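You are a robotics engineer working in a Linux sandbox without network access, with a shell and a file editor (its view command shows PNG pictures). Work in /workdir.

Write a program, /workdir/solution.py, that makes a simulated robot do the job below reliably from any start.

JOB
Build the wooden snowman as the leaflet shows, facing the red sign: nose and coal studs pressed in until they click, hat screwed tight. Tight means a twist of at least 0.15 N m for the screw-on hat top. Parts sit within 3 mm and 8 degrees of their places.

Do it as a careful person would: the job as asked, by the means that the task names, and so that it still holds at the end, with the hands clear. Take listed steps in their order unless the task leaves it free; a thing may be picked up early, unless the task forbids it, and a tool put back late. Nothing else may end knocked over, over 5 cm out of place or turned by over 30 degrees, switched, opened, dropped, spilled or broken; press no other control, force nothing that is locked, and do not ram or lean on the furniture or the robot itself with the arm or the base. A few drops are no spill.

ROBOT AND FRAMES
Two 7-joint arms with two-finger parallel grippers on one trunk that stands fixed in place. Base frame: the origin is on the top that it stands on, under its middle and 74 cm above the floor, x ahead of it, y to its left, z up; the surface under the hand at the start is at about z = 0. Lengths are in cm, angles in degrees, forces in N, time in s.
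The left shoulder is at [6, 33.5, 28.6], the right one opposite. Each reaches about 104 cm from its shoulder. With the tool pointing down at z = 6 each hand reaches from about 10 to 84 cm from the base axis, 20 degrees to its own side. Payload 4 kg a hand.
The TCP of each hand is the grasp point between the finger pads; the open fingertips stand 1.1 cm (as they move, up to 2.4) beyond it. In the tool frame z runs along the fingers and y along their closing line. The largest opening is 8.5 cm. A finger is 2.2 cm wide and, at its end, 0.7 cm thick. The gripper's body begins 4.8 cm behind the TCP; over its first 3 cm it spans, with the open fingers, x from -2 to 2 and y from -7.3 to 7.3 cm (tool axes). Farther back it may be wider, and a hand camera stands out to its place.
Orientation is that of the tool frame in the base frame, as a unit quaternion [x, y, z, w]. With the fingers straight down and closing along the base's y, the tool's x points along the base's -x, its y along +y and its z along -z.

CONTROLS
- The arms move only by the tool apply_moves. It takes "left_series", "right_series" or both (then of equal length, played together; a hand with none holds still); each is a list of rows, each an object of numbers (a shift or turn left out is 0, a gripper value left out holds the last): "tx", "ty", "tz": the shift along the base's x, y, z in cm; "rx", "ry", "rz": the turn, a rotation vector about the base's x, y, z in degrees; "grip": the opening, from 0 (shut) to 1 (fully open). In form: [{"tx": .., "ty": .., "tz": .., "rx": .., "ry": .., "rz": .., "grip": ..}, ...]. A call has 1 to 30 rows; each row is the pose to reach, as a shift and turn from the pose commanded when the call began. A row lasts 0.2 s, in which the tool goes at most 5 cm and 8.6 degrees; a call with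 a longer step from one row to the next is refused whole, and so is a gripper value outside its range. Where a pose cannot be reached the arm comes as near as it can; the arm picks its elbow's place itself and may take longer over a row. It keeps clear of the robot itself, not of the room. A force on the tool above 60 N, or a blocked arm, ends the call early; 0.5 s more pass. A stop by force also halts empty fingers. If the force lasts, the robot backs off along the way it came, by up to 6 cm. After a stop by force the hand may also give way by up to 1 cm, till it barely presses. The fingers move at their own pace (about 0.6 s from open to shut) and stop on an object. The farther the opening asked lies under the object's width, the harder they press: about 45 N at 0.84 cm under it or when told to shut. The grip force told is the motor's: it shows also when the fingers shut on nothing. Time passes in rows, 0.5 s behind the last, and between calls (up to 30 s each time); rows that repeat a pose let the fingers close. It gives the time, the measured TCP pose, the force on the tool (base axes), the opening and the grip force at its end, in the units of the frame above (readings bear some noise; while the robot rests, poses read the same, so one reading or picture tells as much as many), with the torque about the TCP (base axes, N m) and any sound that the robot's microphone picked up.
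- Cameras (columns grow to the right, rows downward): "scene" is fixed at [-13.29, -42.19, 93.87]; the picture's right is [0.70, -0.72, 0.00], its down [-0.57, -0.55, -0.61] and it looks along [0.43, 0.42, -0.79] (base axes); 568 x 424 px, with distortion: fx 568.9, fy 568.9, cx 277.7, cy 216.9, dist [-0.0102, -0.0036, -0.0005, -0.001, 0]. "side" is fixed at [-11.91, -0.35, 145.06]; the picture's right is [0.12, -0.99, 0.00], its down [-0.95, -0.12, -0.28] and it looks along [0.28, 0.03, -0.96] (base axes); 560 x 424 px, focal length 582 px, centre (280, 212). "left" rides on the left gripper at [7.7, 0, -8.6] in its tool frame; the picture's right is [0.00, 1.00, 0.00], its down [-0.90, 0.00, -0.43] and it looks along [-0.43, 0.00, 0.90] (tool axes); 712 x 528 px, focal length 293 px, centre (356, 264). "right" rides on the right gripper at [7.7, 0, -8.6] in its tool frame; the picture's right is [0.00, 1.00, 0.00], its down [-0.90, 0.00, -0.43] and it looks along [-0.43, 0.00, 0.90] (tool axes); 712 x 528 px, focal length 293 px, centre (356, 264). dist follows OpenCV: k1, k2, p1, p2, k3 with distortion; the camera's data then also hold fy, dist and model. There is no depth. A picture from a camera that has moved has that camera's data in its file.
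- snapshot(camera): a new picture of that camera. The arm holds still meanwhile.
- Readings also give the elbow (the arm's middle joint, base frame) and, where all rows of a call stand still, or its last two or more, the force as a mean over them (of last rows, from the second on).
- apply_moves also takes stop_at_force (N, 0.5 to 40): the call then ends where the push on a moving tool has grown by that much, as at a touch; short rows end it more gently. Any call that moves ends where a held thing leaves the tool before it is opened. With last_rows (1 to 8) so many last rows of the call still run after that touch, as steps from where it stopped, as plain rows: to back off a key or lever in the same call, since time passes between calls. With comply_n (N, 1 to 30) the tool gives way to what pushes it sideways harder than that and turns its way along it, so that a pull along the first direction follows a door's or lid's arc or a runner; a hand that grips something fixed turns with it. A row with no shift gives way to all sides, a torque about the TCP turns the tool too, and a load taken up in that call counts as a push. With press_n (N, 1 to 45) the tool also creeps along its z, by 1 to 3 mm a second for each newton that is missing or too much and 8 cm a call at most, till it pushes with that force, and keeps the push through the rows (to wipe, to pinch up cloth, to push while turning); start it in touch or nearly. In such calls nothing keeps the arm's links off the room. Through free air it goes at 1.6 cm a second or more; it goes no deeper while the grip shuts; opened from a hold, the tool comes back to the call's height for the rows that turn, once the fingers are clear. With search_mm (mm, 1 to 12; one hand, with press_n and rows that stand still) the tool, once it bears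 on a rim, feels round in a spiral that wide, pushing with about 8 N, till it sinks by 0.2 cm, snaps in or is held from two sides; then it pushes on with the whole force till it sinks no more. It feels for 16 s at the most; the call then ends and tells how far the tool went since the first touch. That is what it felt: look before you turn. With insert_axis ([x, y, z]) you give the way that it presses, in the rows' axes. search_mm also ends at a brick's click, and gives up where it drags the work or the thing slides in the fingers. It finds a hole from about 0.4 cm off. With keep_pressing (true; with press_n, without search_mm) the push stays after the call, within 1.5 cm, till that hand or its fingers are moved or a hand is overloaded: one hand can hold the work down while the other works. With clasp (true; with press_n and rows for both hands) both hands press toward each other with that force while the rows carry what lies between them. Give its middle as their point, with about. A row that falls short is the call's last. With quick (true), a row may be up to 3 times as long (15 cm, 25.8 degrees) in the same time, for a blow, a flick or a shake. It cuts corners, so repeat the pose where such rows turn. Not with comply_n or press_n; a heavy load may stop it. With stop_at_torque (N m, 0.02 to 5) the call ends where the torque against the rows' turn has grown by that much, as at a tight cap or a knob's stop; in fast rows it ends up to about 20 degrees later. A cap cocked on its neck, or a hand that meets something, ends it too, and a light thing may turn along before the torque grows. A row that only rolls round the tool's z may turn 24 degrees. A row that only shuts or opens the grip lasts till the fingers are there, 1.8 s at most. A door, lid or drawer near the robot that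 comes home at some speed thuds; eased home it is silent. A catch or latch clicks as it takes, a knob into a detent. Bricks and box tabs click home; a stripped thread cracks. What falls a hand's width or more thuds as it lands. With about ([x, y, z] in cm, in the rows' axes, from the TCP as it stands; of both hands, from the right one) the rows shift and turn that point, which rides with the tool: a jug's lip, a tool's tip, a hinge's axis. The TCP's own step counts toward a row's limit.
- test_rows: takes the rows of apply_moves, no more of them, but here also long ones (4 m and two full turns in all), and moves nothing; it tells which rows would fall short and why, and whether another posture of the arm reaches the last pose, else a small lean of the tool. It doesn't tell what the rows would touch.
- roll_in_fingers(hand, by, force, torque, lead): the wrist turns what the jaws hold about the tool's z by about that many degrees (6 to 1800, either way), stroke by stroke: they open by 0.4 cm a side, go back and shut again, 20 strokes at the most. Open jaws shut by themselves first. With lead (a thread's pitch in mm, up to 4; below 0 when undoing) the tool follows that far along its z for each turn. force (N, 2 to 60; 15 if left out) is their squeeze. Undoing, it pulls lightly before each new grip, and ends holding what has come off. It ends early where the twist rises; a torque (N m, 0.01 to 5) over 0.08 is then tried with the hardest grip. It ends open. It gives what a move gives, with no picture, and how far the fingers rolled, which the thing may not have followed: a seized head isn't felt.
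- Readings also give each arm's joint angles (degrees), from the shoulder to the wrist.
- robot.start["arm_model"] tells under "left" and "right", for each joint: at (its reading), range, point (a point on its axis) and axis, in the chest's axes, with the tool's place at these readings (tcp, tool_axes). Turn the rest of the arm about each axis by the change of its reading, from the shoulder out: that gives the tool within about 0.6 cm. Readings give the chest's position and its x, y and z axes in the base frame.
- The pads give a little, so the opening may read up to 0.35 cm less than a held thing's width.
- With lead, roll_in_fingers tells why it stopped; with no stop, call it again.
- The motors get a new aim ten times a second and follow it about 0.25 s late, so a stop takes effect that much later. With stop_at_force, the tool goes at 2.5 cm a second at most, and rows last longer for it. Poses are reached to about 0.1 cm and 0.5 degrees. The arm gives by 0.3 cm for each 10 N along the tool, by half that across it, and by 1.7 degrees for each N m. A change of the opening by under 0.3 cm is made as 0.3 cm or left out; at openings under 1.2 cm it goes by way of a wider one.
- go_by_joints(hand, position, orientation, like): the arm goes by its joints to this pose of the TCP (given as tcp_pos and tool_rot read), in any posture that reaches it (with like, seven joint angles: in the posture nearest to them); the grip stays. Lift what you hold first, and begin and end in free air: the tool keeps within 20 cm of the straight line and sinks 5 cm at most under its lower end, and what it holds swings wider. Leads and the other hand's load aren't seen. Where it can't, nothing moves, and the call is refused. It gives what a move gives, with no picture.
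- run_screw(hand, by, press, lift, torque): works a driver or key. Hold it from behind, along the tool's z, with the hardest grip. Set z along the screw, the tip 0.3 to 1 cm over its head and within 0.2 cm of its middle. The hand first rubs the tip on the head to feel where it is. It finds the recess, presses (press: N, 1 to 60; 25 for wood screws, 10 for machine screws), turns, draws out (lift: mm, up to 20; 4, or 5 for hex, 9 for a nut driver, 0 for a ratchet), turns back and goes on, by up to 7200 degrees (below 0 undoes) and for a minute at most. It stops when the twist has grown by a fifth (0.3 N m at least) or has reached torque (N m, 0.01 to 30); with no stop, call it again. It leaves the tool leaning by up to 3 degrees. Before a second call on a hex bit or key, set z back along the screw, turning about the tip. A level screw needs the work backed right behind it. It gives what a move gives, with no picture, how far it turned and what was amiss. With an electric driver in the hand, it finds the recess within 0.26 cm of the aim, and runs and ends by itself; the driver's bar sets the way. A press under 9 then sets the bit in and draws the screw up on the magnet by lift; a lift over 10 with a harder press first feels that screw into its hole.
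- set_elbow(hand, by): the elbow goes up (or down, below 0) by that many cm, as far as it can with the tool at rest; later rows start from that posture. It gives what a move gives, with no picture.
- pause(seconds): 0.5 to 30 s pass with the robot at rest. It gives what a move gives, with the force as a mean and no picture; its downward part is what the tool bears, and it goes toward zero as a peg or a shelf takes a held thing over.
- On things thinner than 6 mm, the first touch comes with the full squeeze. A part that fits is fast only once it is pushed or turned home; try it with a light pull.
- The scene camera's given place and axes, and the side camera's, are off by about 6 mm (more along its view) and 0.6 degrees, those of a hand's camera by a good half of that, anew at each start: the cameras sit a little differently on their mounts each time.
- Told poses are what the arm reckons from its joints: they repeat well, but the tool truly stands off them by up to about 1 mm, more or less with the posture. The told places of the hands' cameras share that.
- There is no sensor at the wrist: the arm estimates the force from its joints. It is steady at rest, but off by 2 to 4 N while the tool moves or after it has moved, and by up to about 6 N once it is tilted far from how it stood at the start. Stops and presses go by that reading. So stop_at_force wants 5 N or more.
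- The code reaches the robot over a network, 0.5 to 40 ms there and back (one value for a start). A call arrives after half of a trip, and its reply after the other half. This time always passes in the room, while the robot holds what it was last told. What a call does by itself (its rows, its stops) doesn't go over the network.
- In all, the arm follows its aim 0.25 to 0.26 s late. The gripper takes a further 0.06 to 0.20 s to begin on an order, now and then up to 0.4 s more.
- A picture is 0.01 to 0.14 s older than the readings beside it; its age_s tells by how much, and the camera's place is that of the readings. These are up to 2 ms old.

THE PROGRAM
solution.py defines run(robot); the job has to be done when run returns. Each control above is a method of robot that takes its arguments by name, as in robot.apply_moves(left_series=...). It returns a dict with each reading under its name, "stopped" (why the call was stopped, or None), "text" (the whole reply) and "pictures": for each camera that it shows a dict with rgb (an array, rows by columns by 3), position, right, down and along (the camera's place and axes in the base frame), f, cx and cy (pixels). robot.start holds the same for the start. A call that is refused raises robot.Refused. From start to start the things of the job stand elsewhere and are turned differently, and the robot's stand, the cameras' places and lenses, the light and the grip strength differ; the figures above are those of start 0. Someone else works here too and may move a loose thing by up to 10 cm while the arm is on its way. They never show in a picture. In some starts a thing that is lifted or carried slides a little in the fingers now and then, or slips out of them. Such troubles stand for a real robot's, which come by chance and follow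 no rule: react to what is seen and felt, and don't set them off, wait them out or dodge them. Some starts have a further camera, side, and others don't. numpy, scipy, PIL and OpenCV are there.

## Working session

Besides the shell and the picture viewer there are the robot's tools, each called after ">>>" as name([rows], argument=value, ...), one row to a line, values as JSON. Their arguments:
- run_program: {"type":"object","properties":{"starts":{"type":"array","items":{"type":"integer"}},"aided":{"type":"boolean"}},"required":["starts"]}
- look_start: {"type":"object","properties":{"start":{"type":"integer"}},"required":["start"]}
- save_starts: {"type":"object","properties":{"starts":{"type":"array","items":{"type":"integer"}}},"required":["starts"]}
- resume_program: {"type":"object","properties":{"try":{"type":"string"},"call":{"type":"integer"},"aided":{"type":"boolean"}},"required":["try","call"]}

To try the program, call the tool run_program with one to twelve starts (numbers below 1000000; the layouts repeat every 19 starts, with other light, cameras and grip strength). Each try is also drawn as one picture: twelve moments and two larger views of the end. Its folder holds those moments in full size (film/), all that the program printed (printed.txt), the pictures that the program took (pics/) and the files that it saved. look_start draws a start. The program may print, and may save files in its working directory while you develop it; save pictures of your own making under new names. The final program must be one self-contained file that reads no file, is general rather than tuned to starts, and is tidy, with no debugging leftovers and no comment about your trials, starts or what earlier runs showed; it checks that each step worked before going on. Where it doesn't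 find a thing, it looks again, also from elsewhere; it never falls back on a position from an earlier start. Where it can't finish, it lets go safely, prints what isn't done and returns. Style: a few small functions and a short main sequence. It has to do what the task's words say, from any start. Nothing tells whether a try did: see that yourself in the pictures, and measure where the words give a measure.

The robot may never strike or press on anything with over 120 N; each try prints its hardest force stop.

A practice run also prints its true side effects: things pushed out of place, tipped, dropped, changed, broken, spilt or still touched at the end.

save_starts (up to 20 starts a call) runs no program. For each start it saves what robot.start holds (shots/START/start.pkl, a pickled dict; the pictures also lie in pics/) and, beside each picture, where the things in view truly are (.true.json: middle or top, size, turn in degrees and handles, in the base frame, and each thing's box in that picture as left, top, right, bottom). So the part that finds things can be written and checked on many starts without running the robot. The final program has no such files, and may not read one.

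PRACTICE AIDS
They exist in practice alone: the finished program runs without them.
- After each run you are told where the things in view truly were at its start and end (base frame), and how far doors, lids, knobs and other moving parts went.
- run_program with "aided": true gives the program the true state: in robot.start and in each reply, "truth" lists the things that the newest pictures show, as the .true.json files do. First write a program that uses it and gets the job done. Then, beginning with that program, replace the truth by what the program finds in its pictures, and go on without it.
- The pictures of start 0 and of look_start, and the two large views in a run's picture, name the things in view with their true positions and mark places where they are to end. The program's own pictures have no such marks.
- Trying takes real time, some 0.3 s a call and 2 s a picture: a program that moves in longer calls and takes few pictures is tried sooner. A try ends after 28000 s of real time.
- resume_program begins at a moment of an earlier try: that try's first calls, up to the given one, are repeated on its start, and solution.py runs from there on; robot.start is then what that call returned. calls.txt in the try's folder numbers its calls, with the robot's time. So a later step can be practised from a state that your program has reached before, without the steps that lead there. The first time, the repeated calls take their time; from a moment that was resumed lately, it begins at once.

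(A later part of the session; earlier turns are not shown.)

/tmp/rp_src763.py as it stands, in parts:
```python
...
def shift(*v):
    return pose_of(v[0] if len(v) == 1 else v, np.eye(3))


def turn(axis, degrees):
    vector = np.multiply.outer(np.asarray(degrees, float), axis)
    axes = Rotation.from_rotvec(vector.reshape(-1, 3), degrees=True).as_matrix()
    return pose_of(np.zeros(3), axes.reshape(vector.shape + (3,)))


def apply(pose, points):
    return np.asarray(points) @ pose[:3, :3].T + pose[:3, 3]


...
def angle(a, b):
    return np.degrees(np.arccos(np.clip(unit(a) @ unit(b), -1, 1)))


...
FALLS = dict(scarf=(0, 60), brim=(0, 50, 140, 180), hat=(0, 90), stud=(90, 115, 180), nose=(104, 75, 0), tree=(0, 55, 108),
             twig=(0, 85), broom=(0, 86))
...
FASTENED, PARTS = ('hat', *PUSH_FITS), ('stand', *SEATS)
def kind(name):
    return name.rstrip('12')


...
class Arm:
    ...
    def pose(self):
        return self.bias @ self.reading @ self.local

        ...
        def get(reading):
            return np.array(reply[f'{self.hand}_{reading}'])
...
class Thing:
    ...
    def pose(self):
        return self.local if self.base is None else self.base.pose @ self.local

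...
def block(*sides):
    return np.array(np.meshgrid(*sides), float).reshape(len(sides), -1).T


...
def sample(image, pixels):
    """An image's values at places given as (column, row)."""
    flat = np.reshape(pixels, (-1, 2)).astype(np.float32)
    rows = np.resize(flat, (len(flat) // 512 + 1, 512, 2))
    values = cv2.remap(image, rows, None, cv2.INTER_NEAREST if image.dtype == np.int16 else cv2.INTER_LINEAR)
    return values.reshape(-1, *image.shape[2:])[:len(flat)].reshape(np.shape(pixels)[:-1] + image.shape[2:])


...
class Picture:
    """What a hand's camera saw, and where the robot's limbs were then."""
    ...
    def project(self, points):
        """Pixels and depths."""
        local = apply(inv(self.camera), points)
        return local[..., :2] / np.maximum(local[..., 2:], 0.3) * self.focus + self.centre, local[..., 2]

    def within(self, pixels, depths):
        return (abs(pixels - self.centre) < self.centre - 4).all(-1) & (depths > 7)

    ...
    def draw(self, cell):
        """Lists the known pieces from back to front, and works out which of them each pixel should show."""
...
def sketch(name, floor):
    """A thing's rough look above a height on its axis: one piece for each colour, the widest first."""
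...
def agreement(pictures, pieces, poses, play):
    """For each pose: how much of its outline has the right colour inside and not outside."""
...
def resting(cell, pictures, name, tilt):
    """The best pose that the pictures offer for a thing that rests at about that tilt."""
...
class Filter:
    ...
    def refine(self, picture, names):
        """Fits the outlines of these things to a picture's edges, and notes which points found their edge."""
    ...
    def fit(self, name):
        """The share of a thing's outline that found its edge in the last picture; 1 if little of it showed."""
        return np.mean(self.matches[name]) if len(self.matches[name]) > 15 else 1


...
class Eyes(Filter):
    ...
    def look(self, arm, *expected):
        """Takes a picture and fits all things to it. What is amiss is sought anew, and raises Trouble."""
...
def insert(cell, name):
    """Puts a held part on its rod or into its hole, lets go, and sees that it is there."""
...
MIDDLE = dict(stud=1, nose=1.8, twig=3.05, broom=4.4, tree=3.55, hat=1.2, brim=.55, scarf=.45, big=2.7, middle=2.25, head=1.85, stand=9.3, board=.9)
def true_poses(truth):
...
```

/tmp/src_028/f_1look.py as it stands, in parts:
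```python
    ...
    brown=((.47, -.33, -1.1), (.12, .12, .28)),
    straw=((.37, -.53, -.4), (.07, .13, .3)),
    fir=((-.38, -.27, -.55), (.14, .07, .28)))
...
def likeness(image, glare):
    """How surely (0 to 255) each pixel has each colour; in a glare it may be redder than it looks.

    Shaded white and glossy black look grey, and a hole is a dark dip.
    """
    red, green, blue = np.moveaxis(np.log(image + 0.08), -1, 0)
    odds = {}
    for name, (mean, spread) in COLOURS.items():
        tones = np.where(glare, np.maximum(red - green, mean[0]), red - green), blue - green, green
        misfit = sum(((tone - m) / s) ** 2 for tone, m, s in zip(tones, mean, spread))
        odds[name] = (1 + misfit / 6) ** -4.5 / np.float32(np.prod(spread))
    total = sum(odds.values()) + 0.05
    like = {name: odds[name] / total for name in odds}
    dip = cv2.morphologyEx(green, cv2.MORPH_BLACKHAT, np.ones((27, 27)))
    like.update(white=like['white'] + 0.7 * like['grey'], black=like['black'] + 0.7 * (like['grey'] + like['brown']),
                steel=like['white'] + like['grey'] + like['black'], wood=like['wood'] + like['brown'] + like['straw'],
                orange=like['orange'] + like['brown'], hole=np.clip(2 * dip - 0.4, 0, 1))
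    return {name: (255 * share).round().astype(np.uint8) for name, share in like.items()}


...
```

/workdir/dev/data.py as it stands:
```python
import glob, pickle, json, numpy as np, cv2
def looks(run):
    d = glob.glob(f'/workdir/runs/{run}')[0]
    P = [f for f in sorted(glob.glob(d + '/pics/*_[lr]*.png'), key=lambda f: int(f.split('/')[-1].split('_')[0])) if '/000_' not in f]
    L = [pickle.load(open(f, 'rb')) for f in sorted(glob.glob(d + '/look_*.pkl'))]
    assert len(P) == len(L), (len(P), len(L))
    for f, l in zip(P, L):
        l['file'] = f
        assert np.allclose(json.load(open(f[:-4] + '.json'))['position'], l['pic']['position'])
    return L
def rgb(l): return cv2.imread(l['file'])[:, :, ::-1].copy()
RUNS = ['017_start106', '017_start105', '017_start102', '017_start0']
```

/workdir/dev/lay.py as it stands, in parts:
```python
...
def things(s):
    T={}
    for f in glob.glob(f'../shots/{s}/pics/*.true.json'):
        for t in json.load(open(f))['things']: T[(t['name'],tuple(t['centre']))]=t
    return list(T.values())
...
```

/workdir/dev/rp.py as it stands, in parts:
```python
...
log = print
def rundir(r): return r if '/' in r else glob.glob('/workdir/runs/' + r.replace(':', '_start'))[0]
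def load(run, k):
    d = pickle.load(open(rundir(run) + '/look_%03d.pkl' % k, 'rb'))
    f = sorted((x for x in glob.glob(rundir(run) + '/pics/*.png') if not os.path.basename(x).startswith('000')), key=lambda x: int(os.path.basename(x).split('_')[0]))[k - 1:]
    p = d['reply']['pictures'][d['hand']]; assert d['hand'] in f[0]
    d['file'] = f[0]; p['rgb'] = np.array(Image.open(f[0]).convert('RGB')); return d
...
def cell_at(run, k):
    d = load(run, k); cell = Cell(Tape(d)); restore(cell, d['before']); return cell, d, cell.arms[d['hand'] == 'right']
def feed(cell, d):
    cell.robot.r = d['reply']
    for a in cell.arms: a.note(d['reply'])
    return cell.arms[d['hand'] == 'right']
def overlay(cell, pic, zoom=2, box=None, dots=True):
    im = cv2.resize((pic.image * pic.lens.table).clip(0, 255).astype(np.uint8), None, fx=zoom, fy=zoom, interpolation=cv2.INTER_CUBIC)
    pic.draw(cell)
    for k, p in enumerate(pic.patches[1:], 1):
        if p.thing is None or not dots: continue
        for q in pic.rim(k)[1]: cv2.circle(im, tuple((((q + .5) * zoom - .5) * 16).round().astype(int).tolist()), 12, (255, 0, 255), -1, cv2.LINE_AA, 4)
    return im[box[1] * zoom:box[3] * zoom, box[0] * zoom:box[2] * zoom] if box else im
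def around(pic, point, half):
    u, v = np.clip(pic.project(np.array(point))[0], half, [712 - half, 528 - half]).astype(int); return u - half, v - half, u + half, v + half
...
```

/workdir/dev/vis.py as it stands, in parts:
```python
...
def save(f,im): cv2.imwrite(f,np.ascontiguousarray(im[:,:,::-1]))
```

```bash
cd /workdir; for f in $(grep -l '>> nudge' runs/02[6-9]*/log.txt); do echo $f $(grep '>> nudge' $f | awk '{print $3}' | tr '\n' ' ') '|' $(grep -B3 '>> nudge' $f | grep plan | head -1 | cut -c1-60); done; sed -n 1,60p dev/t25.py; sed -n 1615,1700p runs/029_start413/log.txt | cut -c1-170
```

```text
runs/026_start312/log.txt stud2 | plan stud2 [32.15 10.68 0.7 ] [33.04 5.09 1.6 ] None 0
runs/026_start316/log.txt big big big big | plan big [67.07 25.21 3.97] [33.68 24.32 3.77] None 0.1
runs/026_start320/log.txt stud1 | plan stud1 [ 23.15 -13.43 0.66] [ 24.3 -24.04 1.6 ]
runs/026_start321/log.txt nose | plan nose [29.03 15.54 1.06] [23.86 -1.68 1.96] None 0.
runs/027_start312/log.txt stud2 | plan stud2 [32.2 10.73 0.61] [29.77 4.53 1.6 ] None 0
runs/027_start324/log.txt nose | plan nose [ 4.77 -7.03 1.02] [32.63 31.13 1.84] None 0.
runs/027_start330/log.txt twig2 twig2 | plan twig2 [ 41.16 -12.19 1.98] [43.73 2.07 1.2 ] Non
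runs/029_start400/log.txt nose | plan nose [ 4.68 -7. 0.99] [ 32.22 -34.48 1.84] None
runs/029_start407/log.txt stud2 | plan stud2 [32.28 10.57 0.75] [ 15.54 -14.25 1.6 ] Non
runs/029_start412/log.txt twig2 twig2 | plan twig2 [42.57 -3.51 0.51] [ 33.17 -27.87 1.66] Non
runs/029_start413/log.txt twig2 twig2 twig2 twig2 | plan twig2 [50. 17.52 1.26] [40.84 30.95 2.58] None 0
runs/029_start414/log.txt nose nose nose nose nose | plan nose [61.24 31.96 0.62] [37.57 36.76 1.84] None 0.
runs/029_start416/log.txt stud2 | plan stud2 [39.04 15.13 0.72] [ 33.26 -30.82 1.6 ] Non
runs/029_start418/log.txt nose | plan nose [39.33 15.42 0.98] [28.98 31.86 1.84] None 0.
from rp import *
import re
rows=[]
for run in sorted(sum([glob.glob('/workdir/runs/%s_*'%r) for r in sys.argv[1:]],[])):
    L=open(run+'/log.txt').read()
    for m in re.finditer(r'>> insert (stud\d|nose)\n((?:(?!>> (?!hold_stand)).*\n)*)',L):
        name,body=m[1],m[2]
        if 'offset' not in body: continue
        pre=body[:body.index('   offset')]; ks=[int(k) for k in re.findall(r'look (\d+) ',pre)]
        dl=pickle.load(open(run+'/look_%03d.pkl'%ks[-2],'rb')); dn=pickle.load(open(run+'/look_%03d.pkl'%ks[-1],'rb'))
        cell=Cell(Tape(dl)); restore(cell,dn['before']); part=cell.things[name]; arm=part.base; ball=cell.things[SEATS[name].base]
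        if 'truth' not in dl['reply']: continue
        T=true_poses(dl['reply']['truth']); seat=cell.seat(name); axis=seat[:3,2]
        try:
            tp=min((t for t in T if t[0]==kind(name)),key=lambda t:norm(apply(part.pose,Z)-t[2]['centre'])); tb=[t for t in T if t[0]==ball.name][0]
        except Exception: continue
        yaw=(heading(ball.pose[:,0])-tb[2]['yaw']+90+180)%360-180
        e=apply(part.pose,MIDDLE[kind(name)]*Z)-tp[2]['centre']-(apply(ball.pose,MIDDLE[ball.name]*Z)-tb[2]['centre'])-np.radians(yaw)*BALLS[ball.name][0]*ball.pose[:3,1]
        tail=pre[pre.index('look %d '%ks[-2]):]; calls=re.findall(r'apply \w \[([^\]]*)\] F \[([^\]]*)\] w[^\]]*\] (.*)',tail)
        out=[]; F0=np.array(calls[0][1].split(),float)
        for p,F,rest in calls:
            p=np.array(p.split(),float); o=(inv(seat)@shift(p-arm.reading[:3,3])@part.pose)[:3,3]; ol=arm.pose[:3,:3].T@(seat[:3,:3]@(o*[1,1,0]))
            f=np.array(F.split(),float)-F0
            out.append('%s%.2f(%+.2f %+.2f)F%.0f'%('S' if 'search' in rest else 'P' if 'press' in rest else '!' if 'stopped' in rest else '',o[2],ol[1],ol[2],f@axis))
        h=re.findall(r"apply \w \[([^\]]*)\].*press_n': 30",pre); hd=(heading(np.array(h[-1].split(),float)-ball.pose[:3,3])-heading(-axis)+180)%360-180
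        et=arm.pose[:3,:3].T@e; rows.append((kind(name),et))
        print(run[-12:-9],run[-3:],name[:5].ljust(5),'e',et,'tilt%+3.0f'%(angle(part.pose[:3,2],Z)-tp[2]['tilt'] if name=='nose' else angle(part.pose[:3,2],Z)-180+tp[2]['tilt']),'zz%.1f'%arm.pose[2,2],'hold%4.0f'%hd,' '.join(out),'FAIL' if '!!' in body else '')
for k in ('stud','nose'):
    E=np.array([e for n,e in rows if n==k]); print(k,len(E),np.median(E,0),E.std(0))
[1025] 1999s go_by l [ 36.58 -16.24  18.48] F [-3.   0.  -1.7] w 1.39 [ 46  47  -4  61 -16  79 112] dq 2   
[1026] 2000s go_by l [ 36.79 -15.42  26.34] F [ 0.2 -0.9 -2.1] w 1.39 [ 44  44  -7  53 -14  89 108] dq 0   
[1027] 2003s go_by l [ 35.32 -16.2   26.71] F [ 0.2 -0.9 -0.9] w 1.39 [ 44  42  -7  58 -19  86  72] dq 2   
[1028] 2006s go_by l [ 33.81 -16.88  27.19] F [-0.7 -0.3 -1.4] w 1.39 [ 40  40 -12  63 -20  81  33] dq 0   
[1029] 2008s go_by l [ 32.21 -17.55  27.78] F [-1.5 -0.3  0.4] w 1.39 [ 39  38 -13  68 -24  77  -4] dq 0   
[1030] 2011s go_by l [ 30.75 -17.97  28.46] F [-2.1 -0.5  1.4] w 1.39 [ 38  36 -15  72 -27  73 -42] dq 1   
[1031] 2012s go_by l [36.6  -8.23 26.97] F [-0.3 -2.5  2. ] w 1.39 [ 26  33 -13  80 -29  74 -54] dq 0   
[1032] 2013s go_by l [38.51 -3.09 26.37] F [-1.2  0.2  1.8] w 0.0 [ 20  31 -12  84 -29  75 -60] dq 6 {'heard': 'thud, thud'} stopped (left hand): the held thing left the 
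!! insert the part slipped out of the fingers
[1033] 2014s apply l [38.36 -3.38 26.44] F [-2.3  0.3 -0.4] w 0.99 [ 20  31 -12  84 -29  75 -60]    
>> search twig2
   way to look there left 0.89 z [ 0.13 -0.48 -0.87] x [-0.22  0.84 -0.5 ]
[1034] 2018s go_by l [35.01 -2.02 25.32] F [-2.  -0.9 -0.6] w 0.99 [ 26  17  -6 105 -33  54 -85] dq 1   
[1035] 2020s go_by l [32.18  3.11 23.89] F [-1.7 -1.1  0.7] w 0.99 [  31    3   -3  126  -37   33 -110] dq 3   
[1036] look 161 left
   way to look there right 0.82 z [ 0.13  0.22 -0.97] x [-0.48 -0.84 -0.26]
[1037] 2024s go_by l [41.88 19.36 26.98] F [-1.5 -1.1 -1.9] w 0.99 [ 14   2  10 119 -29  47 -84] dq 9   
[1038] 2027s go_by l [41.21 39.4  30.03] F [-1.3 -2.5 -1.1] w 0.99 [ -1   0  24 112 -19  60 -58] dq 23   
[1039] 2030s go_by l [29.2  55.87 33.59] F [-0.4 -0.8 -0.9] w 0.99 [-37  -2  16 104  -9  73 -34] dq 16   
[1040] 2032s go_by l [10.03 62.   38.01] F [ 0.  -1.4 -1.4] w 0.99 [-83  -3  -1  96   0  87  -8] dq 1   
[1041] 2035s go_by r [ 25.74 -57.32  34.6 ] F [-3.   1.4  0.6] w 2.28 [-66  -2 -12 101  -2  78 -43] dq 12   
[1042] 2038s go_by r [ 36.76 -44.28  31.41] F [-1.9  1.4  0.6] w 2.28 [-26  -1  -1 107  -4  68 -78] dq 1   
[1043] 2040s go_by r [ 39.35 -26.96  28.53] F [-1.8  0.9 -0.9] w 2.28 [ -11    0  -16  112   -7   58 -113] dq 16   
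[1044] 2043s go_by r [ 32.54 -10.69  25.9 ] F [-1.8  2.   1.4] w 2.28 [   4    0  -30  118   -8   49 -149] dq 30   
[1045] look 162 right
   locate twig2 1.3 1.4 -0.0
!! search the twig is not in sight
>> search twig2
>> survey
   way to look there right 0.99 z [ 0. -0. -1.] x [-0.87  0.5  -0.  ]
[1046] 2049s go_by r [ 33.37 -13.7   27.44] F [0.  1.  0.3] w 2.28 [  2   0 -27 115  -7  56 -78] dq 28   
[1047] 2053s go_by r [ 33.82 -16.96  29.2 ] F [-1.2  0.9  0.6] w 2.28 [  1  -1 -24 111  -5  63  -8] dq 25   
[1048] 2057s go_by r [ 33.89 -20.31  31.06] F [-1.   1.1 -0.6] w 2.28 [ 20  -2  -2 108  -2  70  62] dq 2   
[1049] 2062s go_by r [ 33.61 -23.86  33.09] F [-1.8  1.9  0.5] w 2.28 [ 20  -2   2 104   0  78 132] dq 1   
[1050] look 163 right
   way to look there right 0.45 z [-0.13 -0.48 -0.87] x [-0.22 -0.84  0.5 ]
[1051] 2065s go_by r [ 20.53 -14.51  27.05] F [ 0.5  0.6 -1. ] w 2.28 [ 18  18 -45 104   9  88 135] dq 1   
[1052] 2068s go_by r [ 10.65 -13.78  29.04] F [-2.6  0.7  0. ] w 2.28 [ 20  36 -88 105  18  99 138] dq 2   
[1053] look 164 right
   way to look there right 0.97 z [ 0.  0. -1.] x [-0.97 -0.26 -0.  ]
[1054] 2070s go_by r [16.2  -8.98 30.01] F [-3.2  0.8  1.1] w 2.28 [  6  25 -81 101  15  89 133] dq 2   
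[1055] 2072s go_by r [26.06 -6.29 33.1 ] F [-1.7  1.3  1.5] w 2.28 [ -8  14 -74  97  13  80 127] dq 3   
[1056] look 165 right
   way to look there left 0.95 z [ 0.13 -0.22 -0.97] x [ 0.48 -0.84  0.26]
[1057] 2078s go_by r [ 36.56 -40.93  34.2 ] F [-2.6  2.3 -0.5] w 2.28 [-42   5 -32  96   5  83  61] dq 5   
[1058] 2082s go_by r [ 10.02 -62.04  38.06] F [-1.5  1.8 -0.1] w 2.28 [-74  -3   8  96   0  87  -8] dq 8   
[1059] 2085s go_by l [28.   50.1  34.85] F [-1.5  0.6 -0.6] w 0.99 [-47  -7  -1 106  -8  78  33] dq 1   
[1060] 2087s go_by l [32.68 30.01 32.09] F [-1.4  0.7 -0.6] w 0.99 [-11 -10   0 115 -15  71  75] dq 0   
[1061] look 166 left
   way to look there left 0.79 z [-0.13  0.22 -0.97] x [-0.48  0.84  0.26]
[1062] 2092s go_by l [28.49 25.97 32.39] F [-1.6  1.5  0.7] w 0.99 [-11 -13 -11 115 -13  76  19] dq 0   
[1063] 2095s go_by l [23.95 23.32 32.41] F [-1.3  0.3 -0.9] w 0.99 [-15 -15 -25 114 -11  82 -35] dq 0   
[1064] 2099s go_by l [19.42 22.02 32.25] F [-0.9  1.5 -1.3] w 0.99 [-17 -18 -37 114  -9  87 -90] dq 1   
[1065] 2102s go_by l [15.05 21.86 32.13] F [ 0.8 -0.7 -1. ] w 0.99 [ -20  -21  -50  114   -7   92 -145] dq 2   
[1066] look 167 left
   way to look there left 0.91 z [ 0. -0. -1.] x [-0.97  0.26 -0.  ]
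[1067] 2108s go_by l [18.63 18.63 33.23] F [-2.2  0.5 -1.7] w 0.99 [ -7 -11 -50 109  -2  89 -81] dq 2   
[1068] 2112s go_by l [21.52 13.57 33.77] F [-0.4  0.4 -2.2] w 0.99 [  4  -2 -50 103   3  86 -14] dq 2   
[1069] 2116s go_by l [22.98  6.98 33.7 ] F [-0.3  0.5 -0.6] w 0.99 [ 13   6 -52  97   8  83  52] dq 1   
[1070] 2120s go_by l [22.67 -0.5  33.1 ] F [-0.9 -0.5 -0.3] w 0.99 [ 21  16 -55  91  13  80 118] dq 2   
[1071] look 168 left
   locate twig2 0.7 2.2 -1.8
!! search the twig is not in sight
>> search twig2
   way to look there left 1.13 z [ 0.18 -0.18 -0.97] x [-0.68  0.68 -0.26]
[1072] 2130s go_by l [29.38  2.67 30.42] F [-1.3 -0.8 -0.9] w 0.99 [ 18  14 -40  95   6  73  56] dq 1   
[1073] 2133s go_by l [36.04  7.54 28.3 ] F [-0.6  0.6  1.1] w 0.99 [ 14  12 -26  99   0  66  -8] dq 1   
[1074] 2137s go_by l [42.18 14.39 26.84] F [-2.4  0.7 -0.7] w 0.99 [ 11  11 -12 103  -6  59 -71] dq 1   
[1075] 2141s go_by l [47.   23.52 25.81] F [-1.1  0.7 -1.5] w 0.99 [   6   10    0  107  -12   52 -134] dq 0   
[1076] look 169 left
   way to look there left 0.91 z [ 0.35  0.61 -0.71] x [0.35 0.61 0.71]
[1077] 2146s go_by l [42.73 15.71 19.41] F [ 0.5 -0.2 -0.9] w 0.99 [  35   26    1   97   12   66 -136] dq 1   
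[1078] 2148s go_by l [41.67  5.53 18.59] F [-1.9  0.1 -1.9] w 0.99 [  62   42    1   87   37   82 -138] dq 0   
[1079] look 170 left
   locate twig2 -0.7 1.9 -1.8
>> fetch twig2
   plan twig2 [50.   17.52  1.26] [33.05 15.48 10.18] None 0.5s
>> set_aside twig2
   plan twig2 [32.87 -4.25  0.35] [33.05 15.48 10.18] ('left', 0.49, 'h', 5.2, 'tilt 35', 'cam', 'low') 1.3s
   plan twig2 [50.   17.52  1.26] [32.87 -4.25  0.35] None 0.3s
   plan twig2 [36.18 -5.99  0.35] [33.05 15.48 10.18] ('left', 0.69, 'h', 5.2, 'tilt 50', 'cam', 'high') 1.1s
   plan twig2 [50.   17.52  1.26] [36.18 -5.99  0.35] None 0.5s
   plan twig2 [20.58 -1.02  0.35] [33.05 15.48 10.18] ('left', 0.68, 'h', 5.2, 'tilt 50', 'cam', 'high') 0.8s
   plan twig2 [50.   17.52  1.26] [20.58 -1.02  0.35] None 0.3s
   plan twig2 [32.24 -0.02  0.35] [33.05 15.48 10.18] ('left', 0.46, 'h', 5.2, 'tilt 50', 'cam', 'high') 1.3s
   plan twig2 [50.   17.52  1.26] [32.24 -0.02  0.35] None 0.4s
```

```bash
cd /workdir/dev; export OMP_NUM_THREADS=1; cat > t36.py <<'E'
import rp
from rp import *
# t36.py run name looks... : finder on these pictures against the truth
def lying_truth(t, name):
    c=np.array(t['centre']); return [shift(c)@turn(Z,t['yaw']+a)@turn(Y,t['tilt'])@shift(0,0,-MIDDLE[kind(name)]) for a in (0,90,180,270)]
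run,name=sys.argv[1:3]; ks=list(map(int,sys.argv[3:]))
rp.log=lambda *a:None
cell,d,arm=cell_at(run,ks[0])
for k in ks:
    d=load(run,k)
    try: cell.eyes.look(feed(cell,d))
    except Trouble as e: print(e)
pics=cell.eyes.pictures[-len(ks):]; cell.things.pop(name,None)
for p in pics: p.draw(cell)
for n,_,t in true_poses(d['reply']['truth']):
    if n==kind(name): print(t['centre'],t['yaw'],t['tilt'],[ '%.1f'%m for m in agreement(pics,sketch(name,0),np.array(lying_truth(t,name)),.05)])
for tilt in FALLS.get(kind(name),[0]):
    f=resting(cell,pics,name,tilt)
    if f.pose is not None: print(tilt,'%.2f'%f.merit,apply(f.pose,MIDDLE[kind(name)]*Z),f.pose[:3,2],['%.1f'%agreement(pics,[p],f.pose[None],.05)[0] for p in sketch(name,0)])
ims=[]
at=np.array([t['centre'] for n,_,t in true_poses(d['reply']['truth']) if n==kind(name)])
at=at[np.argmin(at[:,2])]
for p in pics[-2:]:
    b=around(p,at,50); row=[overlay(cell,p,3,b)]
    for piece in sketch(name,0): row.append(cv2.cvtColor(cv2.resize(p.like[piece.colour][b[1]:b[3],b[0]:b[2]],None,fx=3,fy=3),cv2.COLOR_GRAY2RGB))
    ims.append(np.hstack(row))
vis.save('/tmp/a.png',np.vstack(ims))
E
python t36.py 029:413 twig2 169 170
```

```text
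[44.8, 17.2, 0.6] -8.0 85 ['-1.7', '0.7', '-2.1', '-1.9']
[34.4, 11.1, 11.7] -35.0 58 ['-1.7', '-2.0', '-1.7', '-1.7']
0 -0.71 [44.48 16.76  3.45] [0. 0. 1.] ['-0.1', '-0.2', '-1.3']
85 1.89 [47.15 18.74  0.97] [-0.94  0.32 -0.1 ] ['2.0', '0.6', '-0.1']
```

View /tmp/a.png

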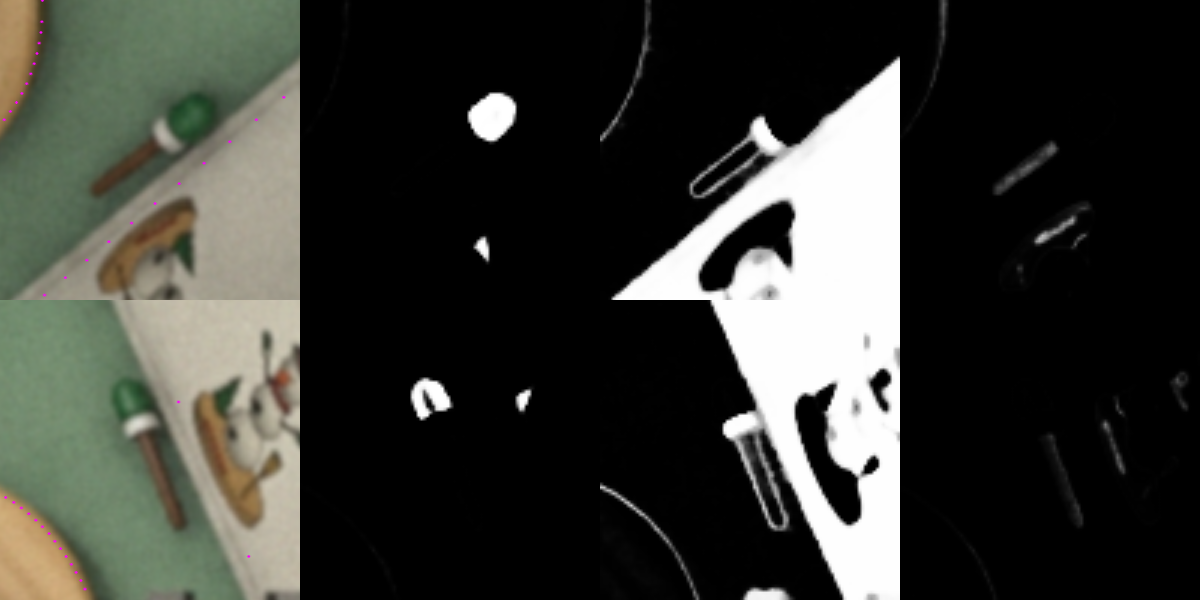

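```bash
cd /workdir/dev; export OMP_NUM_THREADS=1; cat > t37.py <<'E'
import rp
from rp import *
rp.log=lambda *a:None
# looks that show loose, fallen parts (by truth)
out=[]
for f in sorted(glob.glob('/workdir/runs/02[1-9]*/look_*.pkl')):
    d=pickle.load(open(f,'rb'))
    if 'truth' not in d['reply']: continue
    held=[kind(n) for n,(b,_) in d['before']['things'].items() if b in ('left','right')]
    eye=np.array(d['reply']['pictures'][d['hand']]['position'])
    for n,_,t in true_poses(d['reply']['truth']):
        if n in ('twig','broom','tree','brim','scarf','hat') and n not in held and t['centre'][2]<4.2 and t['tilt']>15:
            out.append((f[:-13],int(f[-7:-4]),n,t['centre'],t['yaw'],t['tilt'],norm(eye-t['centre'])))
pickle.dump(out,open('/tmp/fallen.pkl','wb'))
seen={}
for run,k,n,c,yaw,tilt,dist in out: seen.setdefault((run[-12:],n,tuple(np.round(np.array(c)/2).astype(int)[:2]),round(tilt/10)),[c,tilt,[]])[2].append(k)
for (run,n,_,_),(c,tilt,ks) in seen.items(): print(run,n,c,tilt,ks[0],len(ks))
E
python t37.py; cat /tmp/bash_jobs.1000/b3a3add1b5fc/rc /tmp/bash_jobs.1000/b3a3add1b5fc/stdout
```

```text
022_start306 tree [29.5, -14.4, 1.2] 106 183 1
022_start309 tree [36.5, -4.5, 1.2] 106 10 2
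022_start311 tree [37.0, 42.0, 1.2] 106 10 175
026_start314 scarf [48.1, -18.0, 3.7] 108 92 55
026_start314 brim [50.0, -22.1, 2.2] 108 92 55
026_start314 hat [50.7, -23.6, 1.7] 108 92 55
027_start318 tree [46.3, 36.0, 1.2] 106 126 3
027_start318 tree [30.2, -5.2, 1.2] 106 129 4
027_start318 tree [34.5, -9.8, 1.2] 106 131 2
027_start318 tree [31.4, -7.1, 1.2] 106 135 2
027_start318 tree [33.4, -6.6, 1.2] 106 137 2
027_start318 tree [26.7, -6.5, 1.2] 106 139 2
027_start330 twig [39.0, -14.5, 2.3] 84 131 5
027_start330 twig [40.8, -16.2, 2.4] 85 142 9
027_start330 twig [46.8, -16.2, 0.6] 85 151 9
029_start404 tree [38.1, -12.6, 1.2] 106 8 109
029_start404 tree [22.6, -9.3, 1.2] 106 117 2
029_start412 twig [44.0, -0.6, 1.7] 115 130 24
029_start413 tree [22.9, -10.0, 1.2] 106 128 14
029_start413 tree [26.0, -6.6, 1.2] 106 142 2
029_start413 twig [44.8, 17.2, 0.6] 85 161 10
029_start416 broom [16.4, 1.7, 0.6] 86 131 2
cat: /tmp/bash_jobs.1000/b3a3add1b5fc/rc: No such file or directory
```

```bash
cd /workdir/dev; export OMP_NUM_THREADS=1; cat > t38.py <<'E'
import rp
from rp import *
rp.log=lambda *a:None
F=pickle.load(open('/tmp/fallen.pkl','rb'))
def tones(pic,pts):
    px,dep=pic.project(pts)
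    if not pic.within(px,dep).all(): return None
    im=np.log(sample(pic.image,px)+.08); t=np.c_[im[:,0]-im[:,1],im[:,2]-im[:,1],im[:,1]]
    return np.median(t,0),np.median(sample(pic.like['brown'],px))/255,np.median(sample(pic.like['wood'],px))/255,np.median(sample(pic.like['red'],px))/255
for run,k,n,c,yaw,tilt,dist in F:
    if n=='twig' and dist<45:
        cell,d,arm=cell_at(run,k); pic=Picture(cell,arm,cell.eyes.lenses[arm])
        best=None
        for a in (90,):
          for o in block((-.15,0,.15),(-.15,0,.15),0):
            T=shift(c+o)@turn(Z,yaw+a)@turn(Y,tilt)@shift(0,0,-3.05)
            r=tones(pic,apply(T,np.outer(np.linspace(.6,3.2,9),Z)))
            if r and (best is None or r[0][0]>best[0][0]): best=r
        if best: print(run[-3:],k,'%.0f'%dist,best[0],'brown %.2f wood %.2f red %.2f'%best[1:])
print('standing')
for run in ('029:412','029:413','027:330','029:404'):
    for k in range(1,200,1):
        try: d=pickle.load(open(rundir(run)+'/look_%03d.pkl'%k,'rb'))
        except Exception: break
        if not any(kind(e)=='twig' for e in d['expected']) or len(d['expected'])>3: continue
        cell,d,arm=cell_at(run,k); pic=Picture(cell,arm,cell.eyes.lenses[arm])
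        for n in ('twig1','twig2'):
            if n in cell.things and n in d['expected']:
                r=tones(pic,apply(cell.things[n].pose,np.outer(np.linspace(1.8,3.2,9),Z)))
                if r: print(run[-3:],k,n,'%.0f'%angle(cell.things[n].pose[:3,2],Z),r[0],'brown %.2f wood %.2f red %.2f'%r[1:])
E
python t38.py
```

```text
330 131 33 [ 0.2  -0.09 -0.19] brown 0.00 wood 0.00 red 0.00
330 132 32 [-0.12 -0.28 -0.45] brown 0.00 wood 0.00 red 0.00
330 133 22 [ 0.2  -0.06 -0.31] brown 0.00 wood 0.00 red 0.01
330 141 17 [-0.06 -0.24 -0.9 ] brown 0.00 wood 0.00 red 0.00
330 142 41 [ 0.48 -0.17 -0.57] brown 0.15 wood 0.98 red 0.00
330 148 33 [ 0.46 -0.14 -0.76] brown 0.33 wood 0.98 red 0.00
330 149 32 [ 0.5  -0.18 -0.68] brown 0.38 wood 0.97 red 0.00
330 150 16 [ 0.49 -0.16 -0.63] brown 0.29 wood 0.97 red 0.00
330 157 37 [ 0.35 -0.04 -0.41] brown 0.04 wood 0.79 red 0.01
330 158 36 [ 0.39 -0.07 -0.51] brown 0.06 wood 0.94 red 0.00
330 159 22 [ 0.33 -0.09 -0.41] brown 0.03 wood 0.79 red 0.00
412 130 34 [ 0.31 -0.14 -0.31] brown 0.02 wood 0.19 red 0.00
412 131 35 [ 0.19 -0.08 -0.09] brown 0.00 wood 0.00 red 0.00
412 138 33 [ 0.18 -0.02 -0.15] brown 0.00 wood 0.00 red 0.00
412 139 35 [ 0.18 -0.1  -0.11] brown 0.00 wood 0.00 red 0.00
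412 152 33 [ 0.2  -0.02 -0.08] brown 0.00 wood 0.00 red 0.00
412 153 35 [ 0.16 -0.04  0.05] brown 0.00 wood 0.00 red 0.00
413 166 44 [ 0.41 -0.11 -0.81] brown 0.28 wood 0.97 red 0.00
413 169 34 [ 0.45 -0.12 -0.78] brown 0.29 wood 0.98 red 0.00
413 170 32 [ 0.4  -0.03 -0.48] brown 0.08 wood 0.79 red 0.02
standing
412 121 twig1 0 [ 0.29  0.   -0.46] brown 0.05 wood 0.17 red 0.00
412 128 twig1 55 [ 0.19 -0.04 -0.58] brown 0.00 wood 0.01 red 0.00
412 129 twig2 0 [-0.27 -0.18 -0.36] brown 0.00 wood 0.00 red 0.00
413 152 twig1 0 [ 0.39 -0.1  -0.71] brown 0.18 wood 0.89 red 0.00
413 159 twig1 55 [ 0.41 -0.08 -0.83] brown 0.32 wood 0.93 red 0.00
413 160 twig2 0 [-0.2  -0.12 -0.14] brown 0.00 wood 0.00 red 0.00
330 130 twig1 0 [ 0.03 -0.16 -0.67] brown 0.03 wood 0.05 red 0.00
330 133 twig1 0 [ 0.31 -0.01 -0.6 ] brown 0.15 wood 0.36 red 0.00
330 140 twig1 55 [ 0.43 -0.11 -0.79] brown 0.33 wood 0.97 red 0.00
330 141 twig2 83 [ 0.51 -0.2  -0.72] brown 0.53 wood 0.96 red 0.00
330 150 twig2 83 [ 0.48 -0.17 -0.79] brown 0.50 wood 0.98 red 0.00
330 159 twig2 85 [ 0.26  0.02 -0.1 ] brown 0.00 wood 0.01 red 0.00
330 166 twig2 55 [-0.02 -0.1  -0.56] brown 0.00 wood 0.00 red 0.00
404 127 twig1 0 [ 0.2  -0.11 -0.7 ] brown 0.07 wood 0.26 red 0.00
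404 134 twig1 55 [ 0.17 -0.12 -0.79] brown 0.04 wood 0.04 red 0.00
404 135 twig1 57 [ 0.15 -0.11 -0.58] brown 0.02 wood 0.03 red 0.00
404 142 twig1 55 [ 0.2  -0.09 -0.71] brown 0.02 wood 0.02 red 0.00
404 143 twig1 56 [ 0.22  0.03 -0.09] brown 0.00 wood 0.00 red 0.00
404 150 twig1 55 [ 0.37 -0.07 -0.75] brown 0.23 wood 0.88 red 0.01
404 151 twig2 0 [ 0.13 -0.22 -0.54] brown 0.03 wood 0.27 red 0.00
404 158 twig2 55 [-0.18 -0.14 -0.45] brown 0.00 wood 0.00 red 0.00
```

```bash
cd /workdir/dev; cat colours.py | head -40; cat replay.py | head -50; cat /tmp/bash_jobs.1000/b3a3add1b5fc/rc /tmp/bash_jobs.1000/b3a3add1b5fc/stdout
```

```text
from replay import *
S={}; G={}
def each(i,l,cell,pic,err):
    pic.draw(cell); patches,shown=pic.patches,pic.shown; r_,g_,b_=np.moveaxis(np.log(pic.image+.08),-1,0); T=np.stack([r_-g_,b_-g_,g_],-1); core=cv2.erode(shown,np.ones((5,5)))==cv2.dilate(shown,np.ones((5,5))); core1=cv2.erode(shown,np.ones((3,3)))==cv2.dilate(shown,np.ones((3,3)))
    for k,p in enumerate(patches):
        if not p or not p.thing or p.thing.name not in cell.eyes.matches: continue
        if p.thing.name not in err and p.thing.name!='leaflet': continue
        m=(shown==k)&(core1 if kind(p.thing.name) in('stud','nose','twig','broom','stand') else core); v=T[m]
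        if len(v)>3: S.setdefault((kind(p.thing.name),p.piece.colour),[]).append(np.c_[v[np.random.randint(len(v),size=40)],np.full(40,RUNS.index(run))])
        P,px,out=pic.rim(k)
        if len(P)>5:
            g,pl=pic.edges(p.piece.colour,px,out,np.full(len(P),3.)); d=norm(P-pic.camera[:3,3],axis=1); loc=apply(inv(p.thing.pose),P)
            G.setdefault((kind(p.thing.name),p.piece.colour),[]).append(np.c_[loc,g,pl,d,out@(pic.project(apply(p.thing.pose,Z))[0]-pic.project(p.thing.pose[:3,3])[0])*d/293])
    yy,xx=np.random.randint(528,size=300),np.random.randint(712,size=300)
    ray=np.c_[(np.c_[xx,yy]-pic.centre)/pic.focus,np.ones(300)]@pic.camera[:3,:3].T; e=pic.camera[:3,3]; P=e-ray*e[2]/ray[:,2:]
    ok=(ray[:,2]<0)&(shown[yy,xx]==0)&core[yy,xx]&(P[:,0]>8)&(P[:,0]<52)&(abs(P[:,1])<42)
    S.setdefault(('table','table'),[]).append(np.c_[T[yy,xx][ok],np.full(ok.sum(),RUNS.index(run))])
for run in RUNS: replay(run,each)
pickle.dump((S,G),open('/tmp/SG.pkl','wb'))
import sys, time; sys.path.insert(0,'/workdir/dev')
from data import *; import vis
src=''.join(open(f).read()+'\n' for f in sorted(glob.glob('/workdir/src/[a-f]_*.py')))
open('/tmp/v_src.py','w').write(src); exec(compile(src,'/tmp/v_src.py','exec'))
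exec(open('/workdir/dev/log.py').read().split('LOGFILE')[0])
log=print
MIDDLE = dict(stud=1, nose=1.8, twig=3.05, broom=4.4, tree=3.55, hat=1.2, brim=.55, scarf=.45, big=2.7, middle=2.25, head=1.85, stand=9.3, board=.9)
class Tape:
    def __init__(s,run): s.L=looks(run); s.i=0; s.start=s.reply(s.L[0])
    def reply(s,l):
        r={}; h=l['hand']; o='left' if h=='right' else 'right'
        for hand,T,q,w in((h,l['tool'],l['joints'],l['width']),(o,forward(o,l['other'][0])[0],*l['other'])):
            r.update({hand+'_tcp_pos':T[:3,3],hand+'_tool_rot':Rotation.from_matrix(T[:3,:3]).as_quat(),hand+'_joint angles':q,hand+'_gripper_width':w})
        r['pictures']={h:dict(l['pic'],rgb=rgb(l))}; return r
    def snapshot(s,camera): return s.reply(s.L[s.i])
def overlay(cell,pic,zoom=2,box=None):
    im=cv2.resize((pic.image*pic.lens.table).clip(0,255).astype(np.uint8),None,fx=zoom,fy=zoom,interpolation=cv2.INTER_CUBIC)
    pic.draw(cell); patches,shown=pic.patches,pic.shown
    for k,p in enumerate(patches[1:],1):
        if p.thing is None: continue
        P,px,out=pic.rim(k)
        for q in px: cv2.circle(im,tuple((((q+.5)*zoom-.5)*16).round().astype(int).tolist()),12,(255,0,255),-1,cv2.LINE_AA,4)
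    if box: im=im[box[1]*zoom:box[3]*zoom,box[0]*zoom:box[2]*zoom]
    return im
PAL=dict(table=(90,140,100),white=(255,255,255),black=(0,0,0),red=(255,0,0),orange=(255,128,0),wood=(220,180,120),brown=(110,60,20),straw=(255,255,0),fir=(0,255,0))
def classes(pic,zoom=2,box=None):
    im=sum(pic.like[k][...,None]*np.array(PAL[k]) for k in PAL)/(.01+sum(pic.like[k] for k in PAL))[...,None]
    im=cv2.resize(im.clip(0,255).astype(np.uint8),None,fx=zoom,fy=zoom,interpolation=cv2.INTER_NEAREST)
    if box: im=im[box[1]*zoom:box[3]*zoom,box[0]*zoom:box[2]*zoom]
    return im
def set_thing(cell,n,base,local): cell.eyes.put(n,base,local)
def replay(run,each=None,first=6,last=999):
    tape=Tape(run); cell=Cell(tape); e=cell.eyes; arms={a.hand:a for a in cell.arms}; prev={}
    for i,l in enumerate(tape.L[:last]):
        tape.i=i; B=l['before'] or tape.L[first]['before']; arm=arms[l['hand']]
        for a in cell.arms: a.read(tape.reply(l))
        pic=Picture(cell,arm,e.lenses[arm])
        for n in list(cell.things):
            if n not in B: del cell.things[n]; prev.pop(n)
        for n in sorted(B,key=lambda n:['stand',*SEATS,'board','leaflet'].index(n)):
            b,pose=B[n]
            if n not in prev or prev[n][0]!=b or b is None and norm(prev[n][1][:3,3]-pose[:3,3])>1:
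                base=arms.get(b) or cell.things.get(b)
                if b in arms: local=inv(l['tool'])@pose
                elif b: local=inv(B[b][1])@pose
                else: local=pose
                set_thing(cell,n,base,local)
            elif b in('stand','big','middle','head') and n in FASTENED and norm((inv(B[b][1])@pose)[:3,3]-(inv(pB[b][1])@prev[n][1])[:3,3])>.1: set_thing(cell,n,cell.things[b],inv(B[b][1])@pose)
            prev[n]=(b,pose)
        pB=B
cat: /tmp/bash_jobs.1000/b3a3add1b5fc/rc: No such file or directory
```

```bash
cd /workdir/dev; export OMP_NUM_THREADS=1; cat > t39.py <<'E'
import rp
from rp import *
rp.log=lambda *a:None
S={}
for run in sorted(glob.glob('/workdir/runs/029_*')+glob.glob('/workdir/runs/027_*')):
    fs=sorted(glob.glob(run+'/look_*.pkl'))
    for f in fs:
        d=pickle.load(open(f,'rb')); k=int(f[-7:-4])
        th=d['before']['things']
        if not (any(kind(e) in('twig','tree') for e in d['expected']) or any(kind(n) in ('twig',) and b in('left','right') for n,(b,_) in th.items())): continue
        cell,d,arm=cell_at(run,k); pic=Picture(cell,arm,cell.eyes.lenses[arm]); cell.eyes.refine(pic,('board',*PARTS))
        r_,g_,b_=np.moveaxis(np.log(pic.image+.08),-1,0); T=np.stack([r_-g_,b_-g_,g_],-1)
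        core=cv2.erode(pic.shown,np.ones((3,3)))==cv2.dilate(pic.shown,np.ones((3,3)))
        for i,p in enumerate(pic.patches):
            if p.thing and p.piece.colour in('brown','wood','bark') and cell.eyes.fit(p.thing.name)>.6:
                v=T[(pic.shown==i)&core]
                st='held' if isinstance(p.thing.base,Arm) else 'seated' if p.thing.base else 'loose'
                if len(v)>15: S.setdefault((kind(p.thing.name),st),[]).append(np.c_[v[np.random.randint(len(v),size=30)],np.full(30,int(run[-3:]))])
pickle.dump(S,open('/tmp/S39.pkl','wb'))
for k,v in S.items():
    v=np.vstack(v); print(k,len(v)//30,'10/50/90',*np.percentile(v[:,:3],[10,50,90],axis=0).T)
E
time python t39.py;  cat /tmp/bash_jobs.1000/b3a3add1b5fc/rc /tmp/bash_jobs.1000/b3a3add1b5fc/stdout
```

```text
('board', 'loose') 380 10/50/90 [0.34 0.43 0.46] [-0.29 -0.23 -0.15] [-0.63 -0.08  0.05]
('twig', 'loose') 174 10/50/90 [0.42 0.51 0.59] [-0.48 -0.33 -0.19] [-1.57 -1.17 -0.87]
('broom', 'seated') 313 10/50/90 [0.37 0.43 0.5 ] [-0.4  -0.33 -0.25] [-0.87 -0.57 -0.39]
('stand', 'loose') 492 10/50/90 [0.31 0.38 0.41] [-0.26 -0.18 -0.12] [-0.63 -0.04  0.17]
('twig', 'held') 243 10/50/90 [0.25 0.39 0.49] [-0.21 -0.14  0.03] [-1.01 -0.74 -0.38]
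('twig', 'seated') 205 10/50/90 [0.26 0.39 0.48] [-0.22 -0.12 -0.01] [-1.13 -0.92 -0.67]
('tree', 'loose') 20 10/50/90 [0.13 0.35 0.42] [-0.28 -0.16 -0.08] [-1.09 -0.14  0.16]
('stud', 'loose') 5 10/50/90 [0.32 0.35 0.37] [-0.2  -0.16 -0.12] [-0.24  0.03  0.18]
('nose', 'loose') 5 10/50/90 [0.22 0.37 0.42] [-0.24 -0.18 -0.08] [-0.43 -0.08  0.15]
('broom', 'loose') 2 10/50/90 [0.46 0.51 0.55] [-0.44 -0.36 -0.31] [-1.04 -0.76 -0.54]
real	6m37.345s
user	4m14.367s
sys	0m7.284s
cat: /tmp/bash_jobs.1000/b3a3add1b5fc/rc: No such file or directory
```

```bash
for i in $(seq 56); do [ -f /tmp/bash_jobs.1000/b3a3add1b5fc/rc ] && break; sleep 10; done; cat /tmp/bash_jobs.1000/b3a3add1b5fc/stdout; ls /workdir/runs/02[2-9]*/look_006.pkl | wc -l
```

```text
48
stand 46 merit [5.31 6.41 8.36] share min [0.04 0.04 0.04] 5% [0.04 0.04 0.04]
big 48 merit [5.27 5.73 6.74] share min [0.15 0.67 0.84] 5% [0.2  0.68 0.86]
middle 48 merit [3.43 5.09 6.42] share min [0.44 0.77 0.86] 5% [0.46 0.8  0.9 ]
head 48 merit [3.75 4.9  6.18] share min [0.68 0.84 0.95] 5% [0.68 0.88 0.96]
brim 48 merit [3.84 3.97 5.35] share min [0.86 0.99 0.99] 5% [0.89 0.99 0.99]
     false [  3.04   0.99   0.98   1.     8.26  -2.96 329.     2.  ]
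scarf 48 merit [3.58 5.   6.32] share min [0.83 0.99 0.96] 5% [0.86 0.99 0.97]
     false [  3.66   0.2    0.34   0.47  29.28  -5.29 414.     2.  ]
hat 48 merit [2.63 3.25 4.51] share min [0.82 0.93 0.95] 5% [0.83 0.93 0.96]
     false [  2.14   0.62   0.51   0.43  64.69  39.44 316.     2.  ]
tree 48 merit [4.65 4.9  5.58] share min [0.77 0.87 0.92] 5% [0.79 0.88 0.93]
     false [  2.59   0.99   1.     1.    52.33 -24.29 415.     2.  ]
broom 48 merit [2.78 3.24 4.19] share min [0.68 0.71 0.84] 5% [0.75 0.79 0.85]
     false [  2.57   0.56   0.56   0.57  34.76 -49.8  400.     2.  ]
twig1 48 merit [2.84 3.09 4.3 ] share min [0.66 0.74 0.82] 5% [0.77 0.84 0.85]
twig2 48 merit [2.74 2.88 3.89] share min [0.85 0.71 0.81] 5% [0.97 0.76 0.81]
nose 47 merit [3.6  4.57 5.84] share min [0.96 0.94 0.96] 5% [0.98 1.   0.97]
     false [  3.19   0.67   0.73   0.83  61.57  33.11 414.     1.  ]
     false [  2.96   0.66   0.76   0.82  61.63  33.1  316.     2.  ]
     false [  2.95   0.67   0.73   0.78  56.36  33.19 404.     2.  ]
     false [  2.83   0.89   0.88   0.94  61.65  52.5  412.     2.  ]
stud1 48 merit [2.83 3.16 4.16] share min [0.97 0.92 0.96] 5% [0.99 0.95 0.97]
     false [  2.49   1.     1.     1.    32.62 -44.36 328.     2.  ]
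stud2 48 merit [1.79 2.18 3.35] share min [0.85 0.76 0.71] 5% [0.98 0.98 0.95]
48
```

```bash
cd /workdir/dev; export OMP_NUM_THREADS=1; cp -r /workdir/src /tmp/src_029; cat > /tmp/e1.py <<'E'
import sys; sys.path.insert(0,'/workdir/dev'); from sub import sub
sub('f_1look.py',"""    straw=((.37,""","""    bark=((.43, -.11, -.75), (.06, .045, .18)),
    straw=((.37,""")
sub('f_1look.py',"""    Shaded white and glossy black look grey, and a hole is a dark dip.
""","""    Shaded white and glossy black look grey, brown in the light looks like bark, and a hole is a dark dip.
""")
sub('f_1look.py',"""                steel=like['white'] + like['grey'] + like['black'], wood=like['wood'] + like['brown'] + like['straw'],
                orange=like['orange'] + like['brown'], hole=np.clip(2 * dip - 0.4, 0, 1))""",
"""                steel=like['white'] + like['grey'] + like['black'], orange=like['orange'] + like['brown'],
                wood=like['wood'] + like['brown'] + like['bark'] + like['straw'], brown=like['brown'] + like['bark'],
                hole=np.clip(2 * dip - 0.4, 0, 1))""")
E
python /tmp/e1.py; python t36.py 029:413 twig2 169 170; cp /tmp/a.png /tmp/b.png; python t36.py 029:412 twig2 130 131
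```

```text
[44.8, 17.2, 0.6] -8.0 85 ['-1.6', '2.4', '-1.7', '-1.4']
[34.4, 11.1, 11.7] -35.0 58 ['-1.7', '-2.0', '-1.7', '-1.7']
0 -0.34 [44.48 16.8   3.45] [0. 0. 1.] ['-0.1', '-0.2', '-0.2']
85 4.15 [44.67 17.25  0.64] [0.14 0.98 0.11] ['3.3', '1.3', '3.1']
[33.7, 12.9, 11.7] -157.0 58 ['-1.3', '-0.8', '-1.5', '-1.5']
[44.0, -0.6, 1.7] 135.0 115 ['-2.0', '-1.3', '-1.8', '2.1']
0 0.57 [43.15 -1.22  3.45] [0. 0. 1.] ['-0.3', '0.7', '0.5']
85 2.48 [44.12 -0.67  1.14] [ 0.69  0.71 -0.17] ['0.9', '2.4', '1.7']
```

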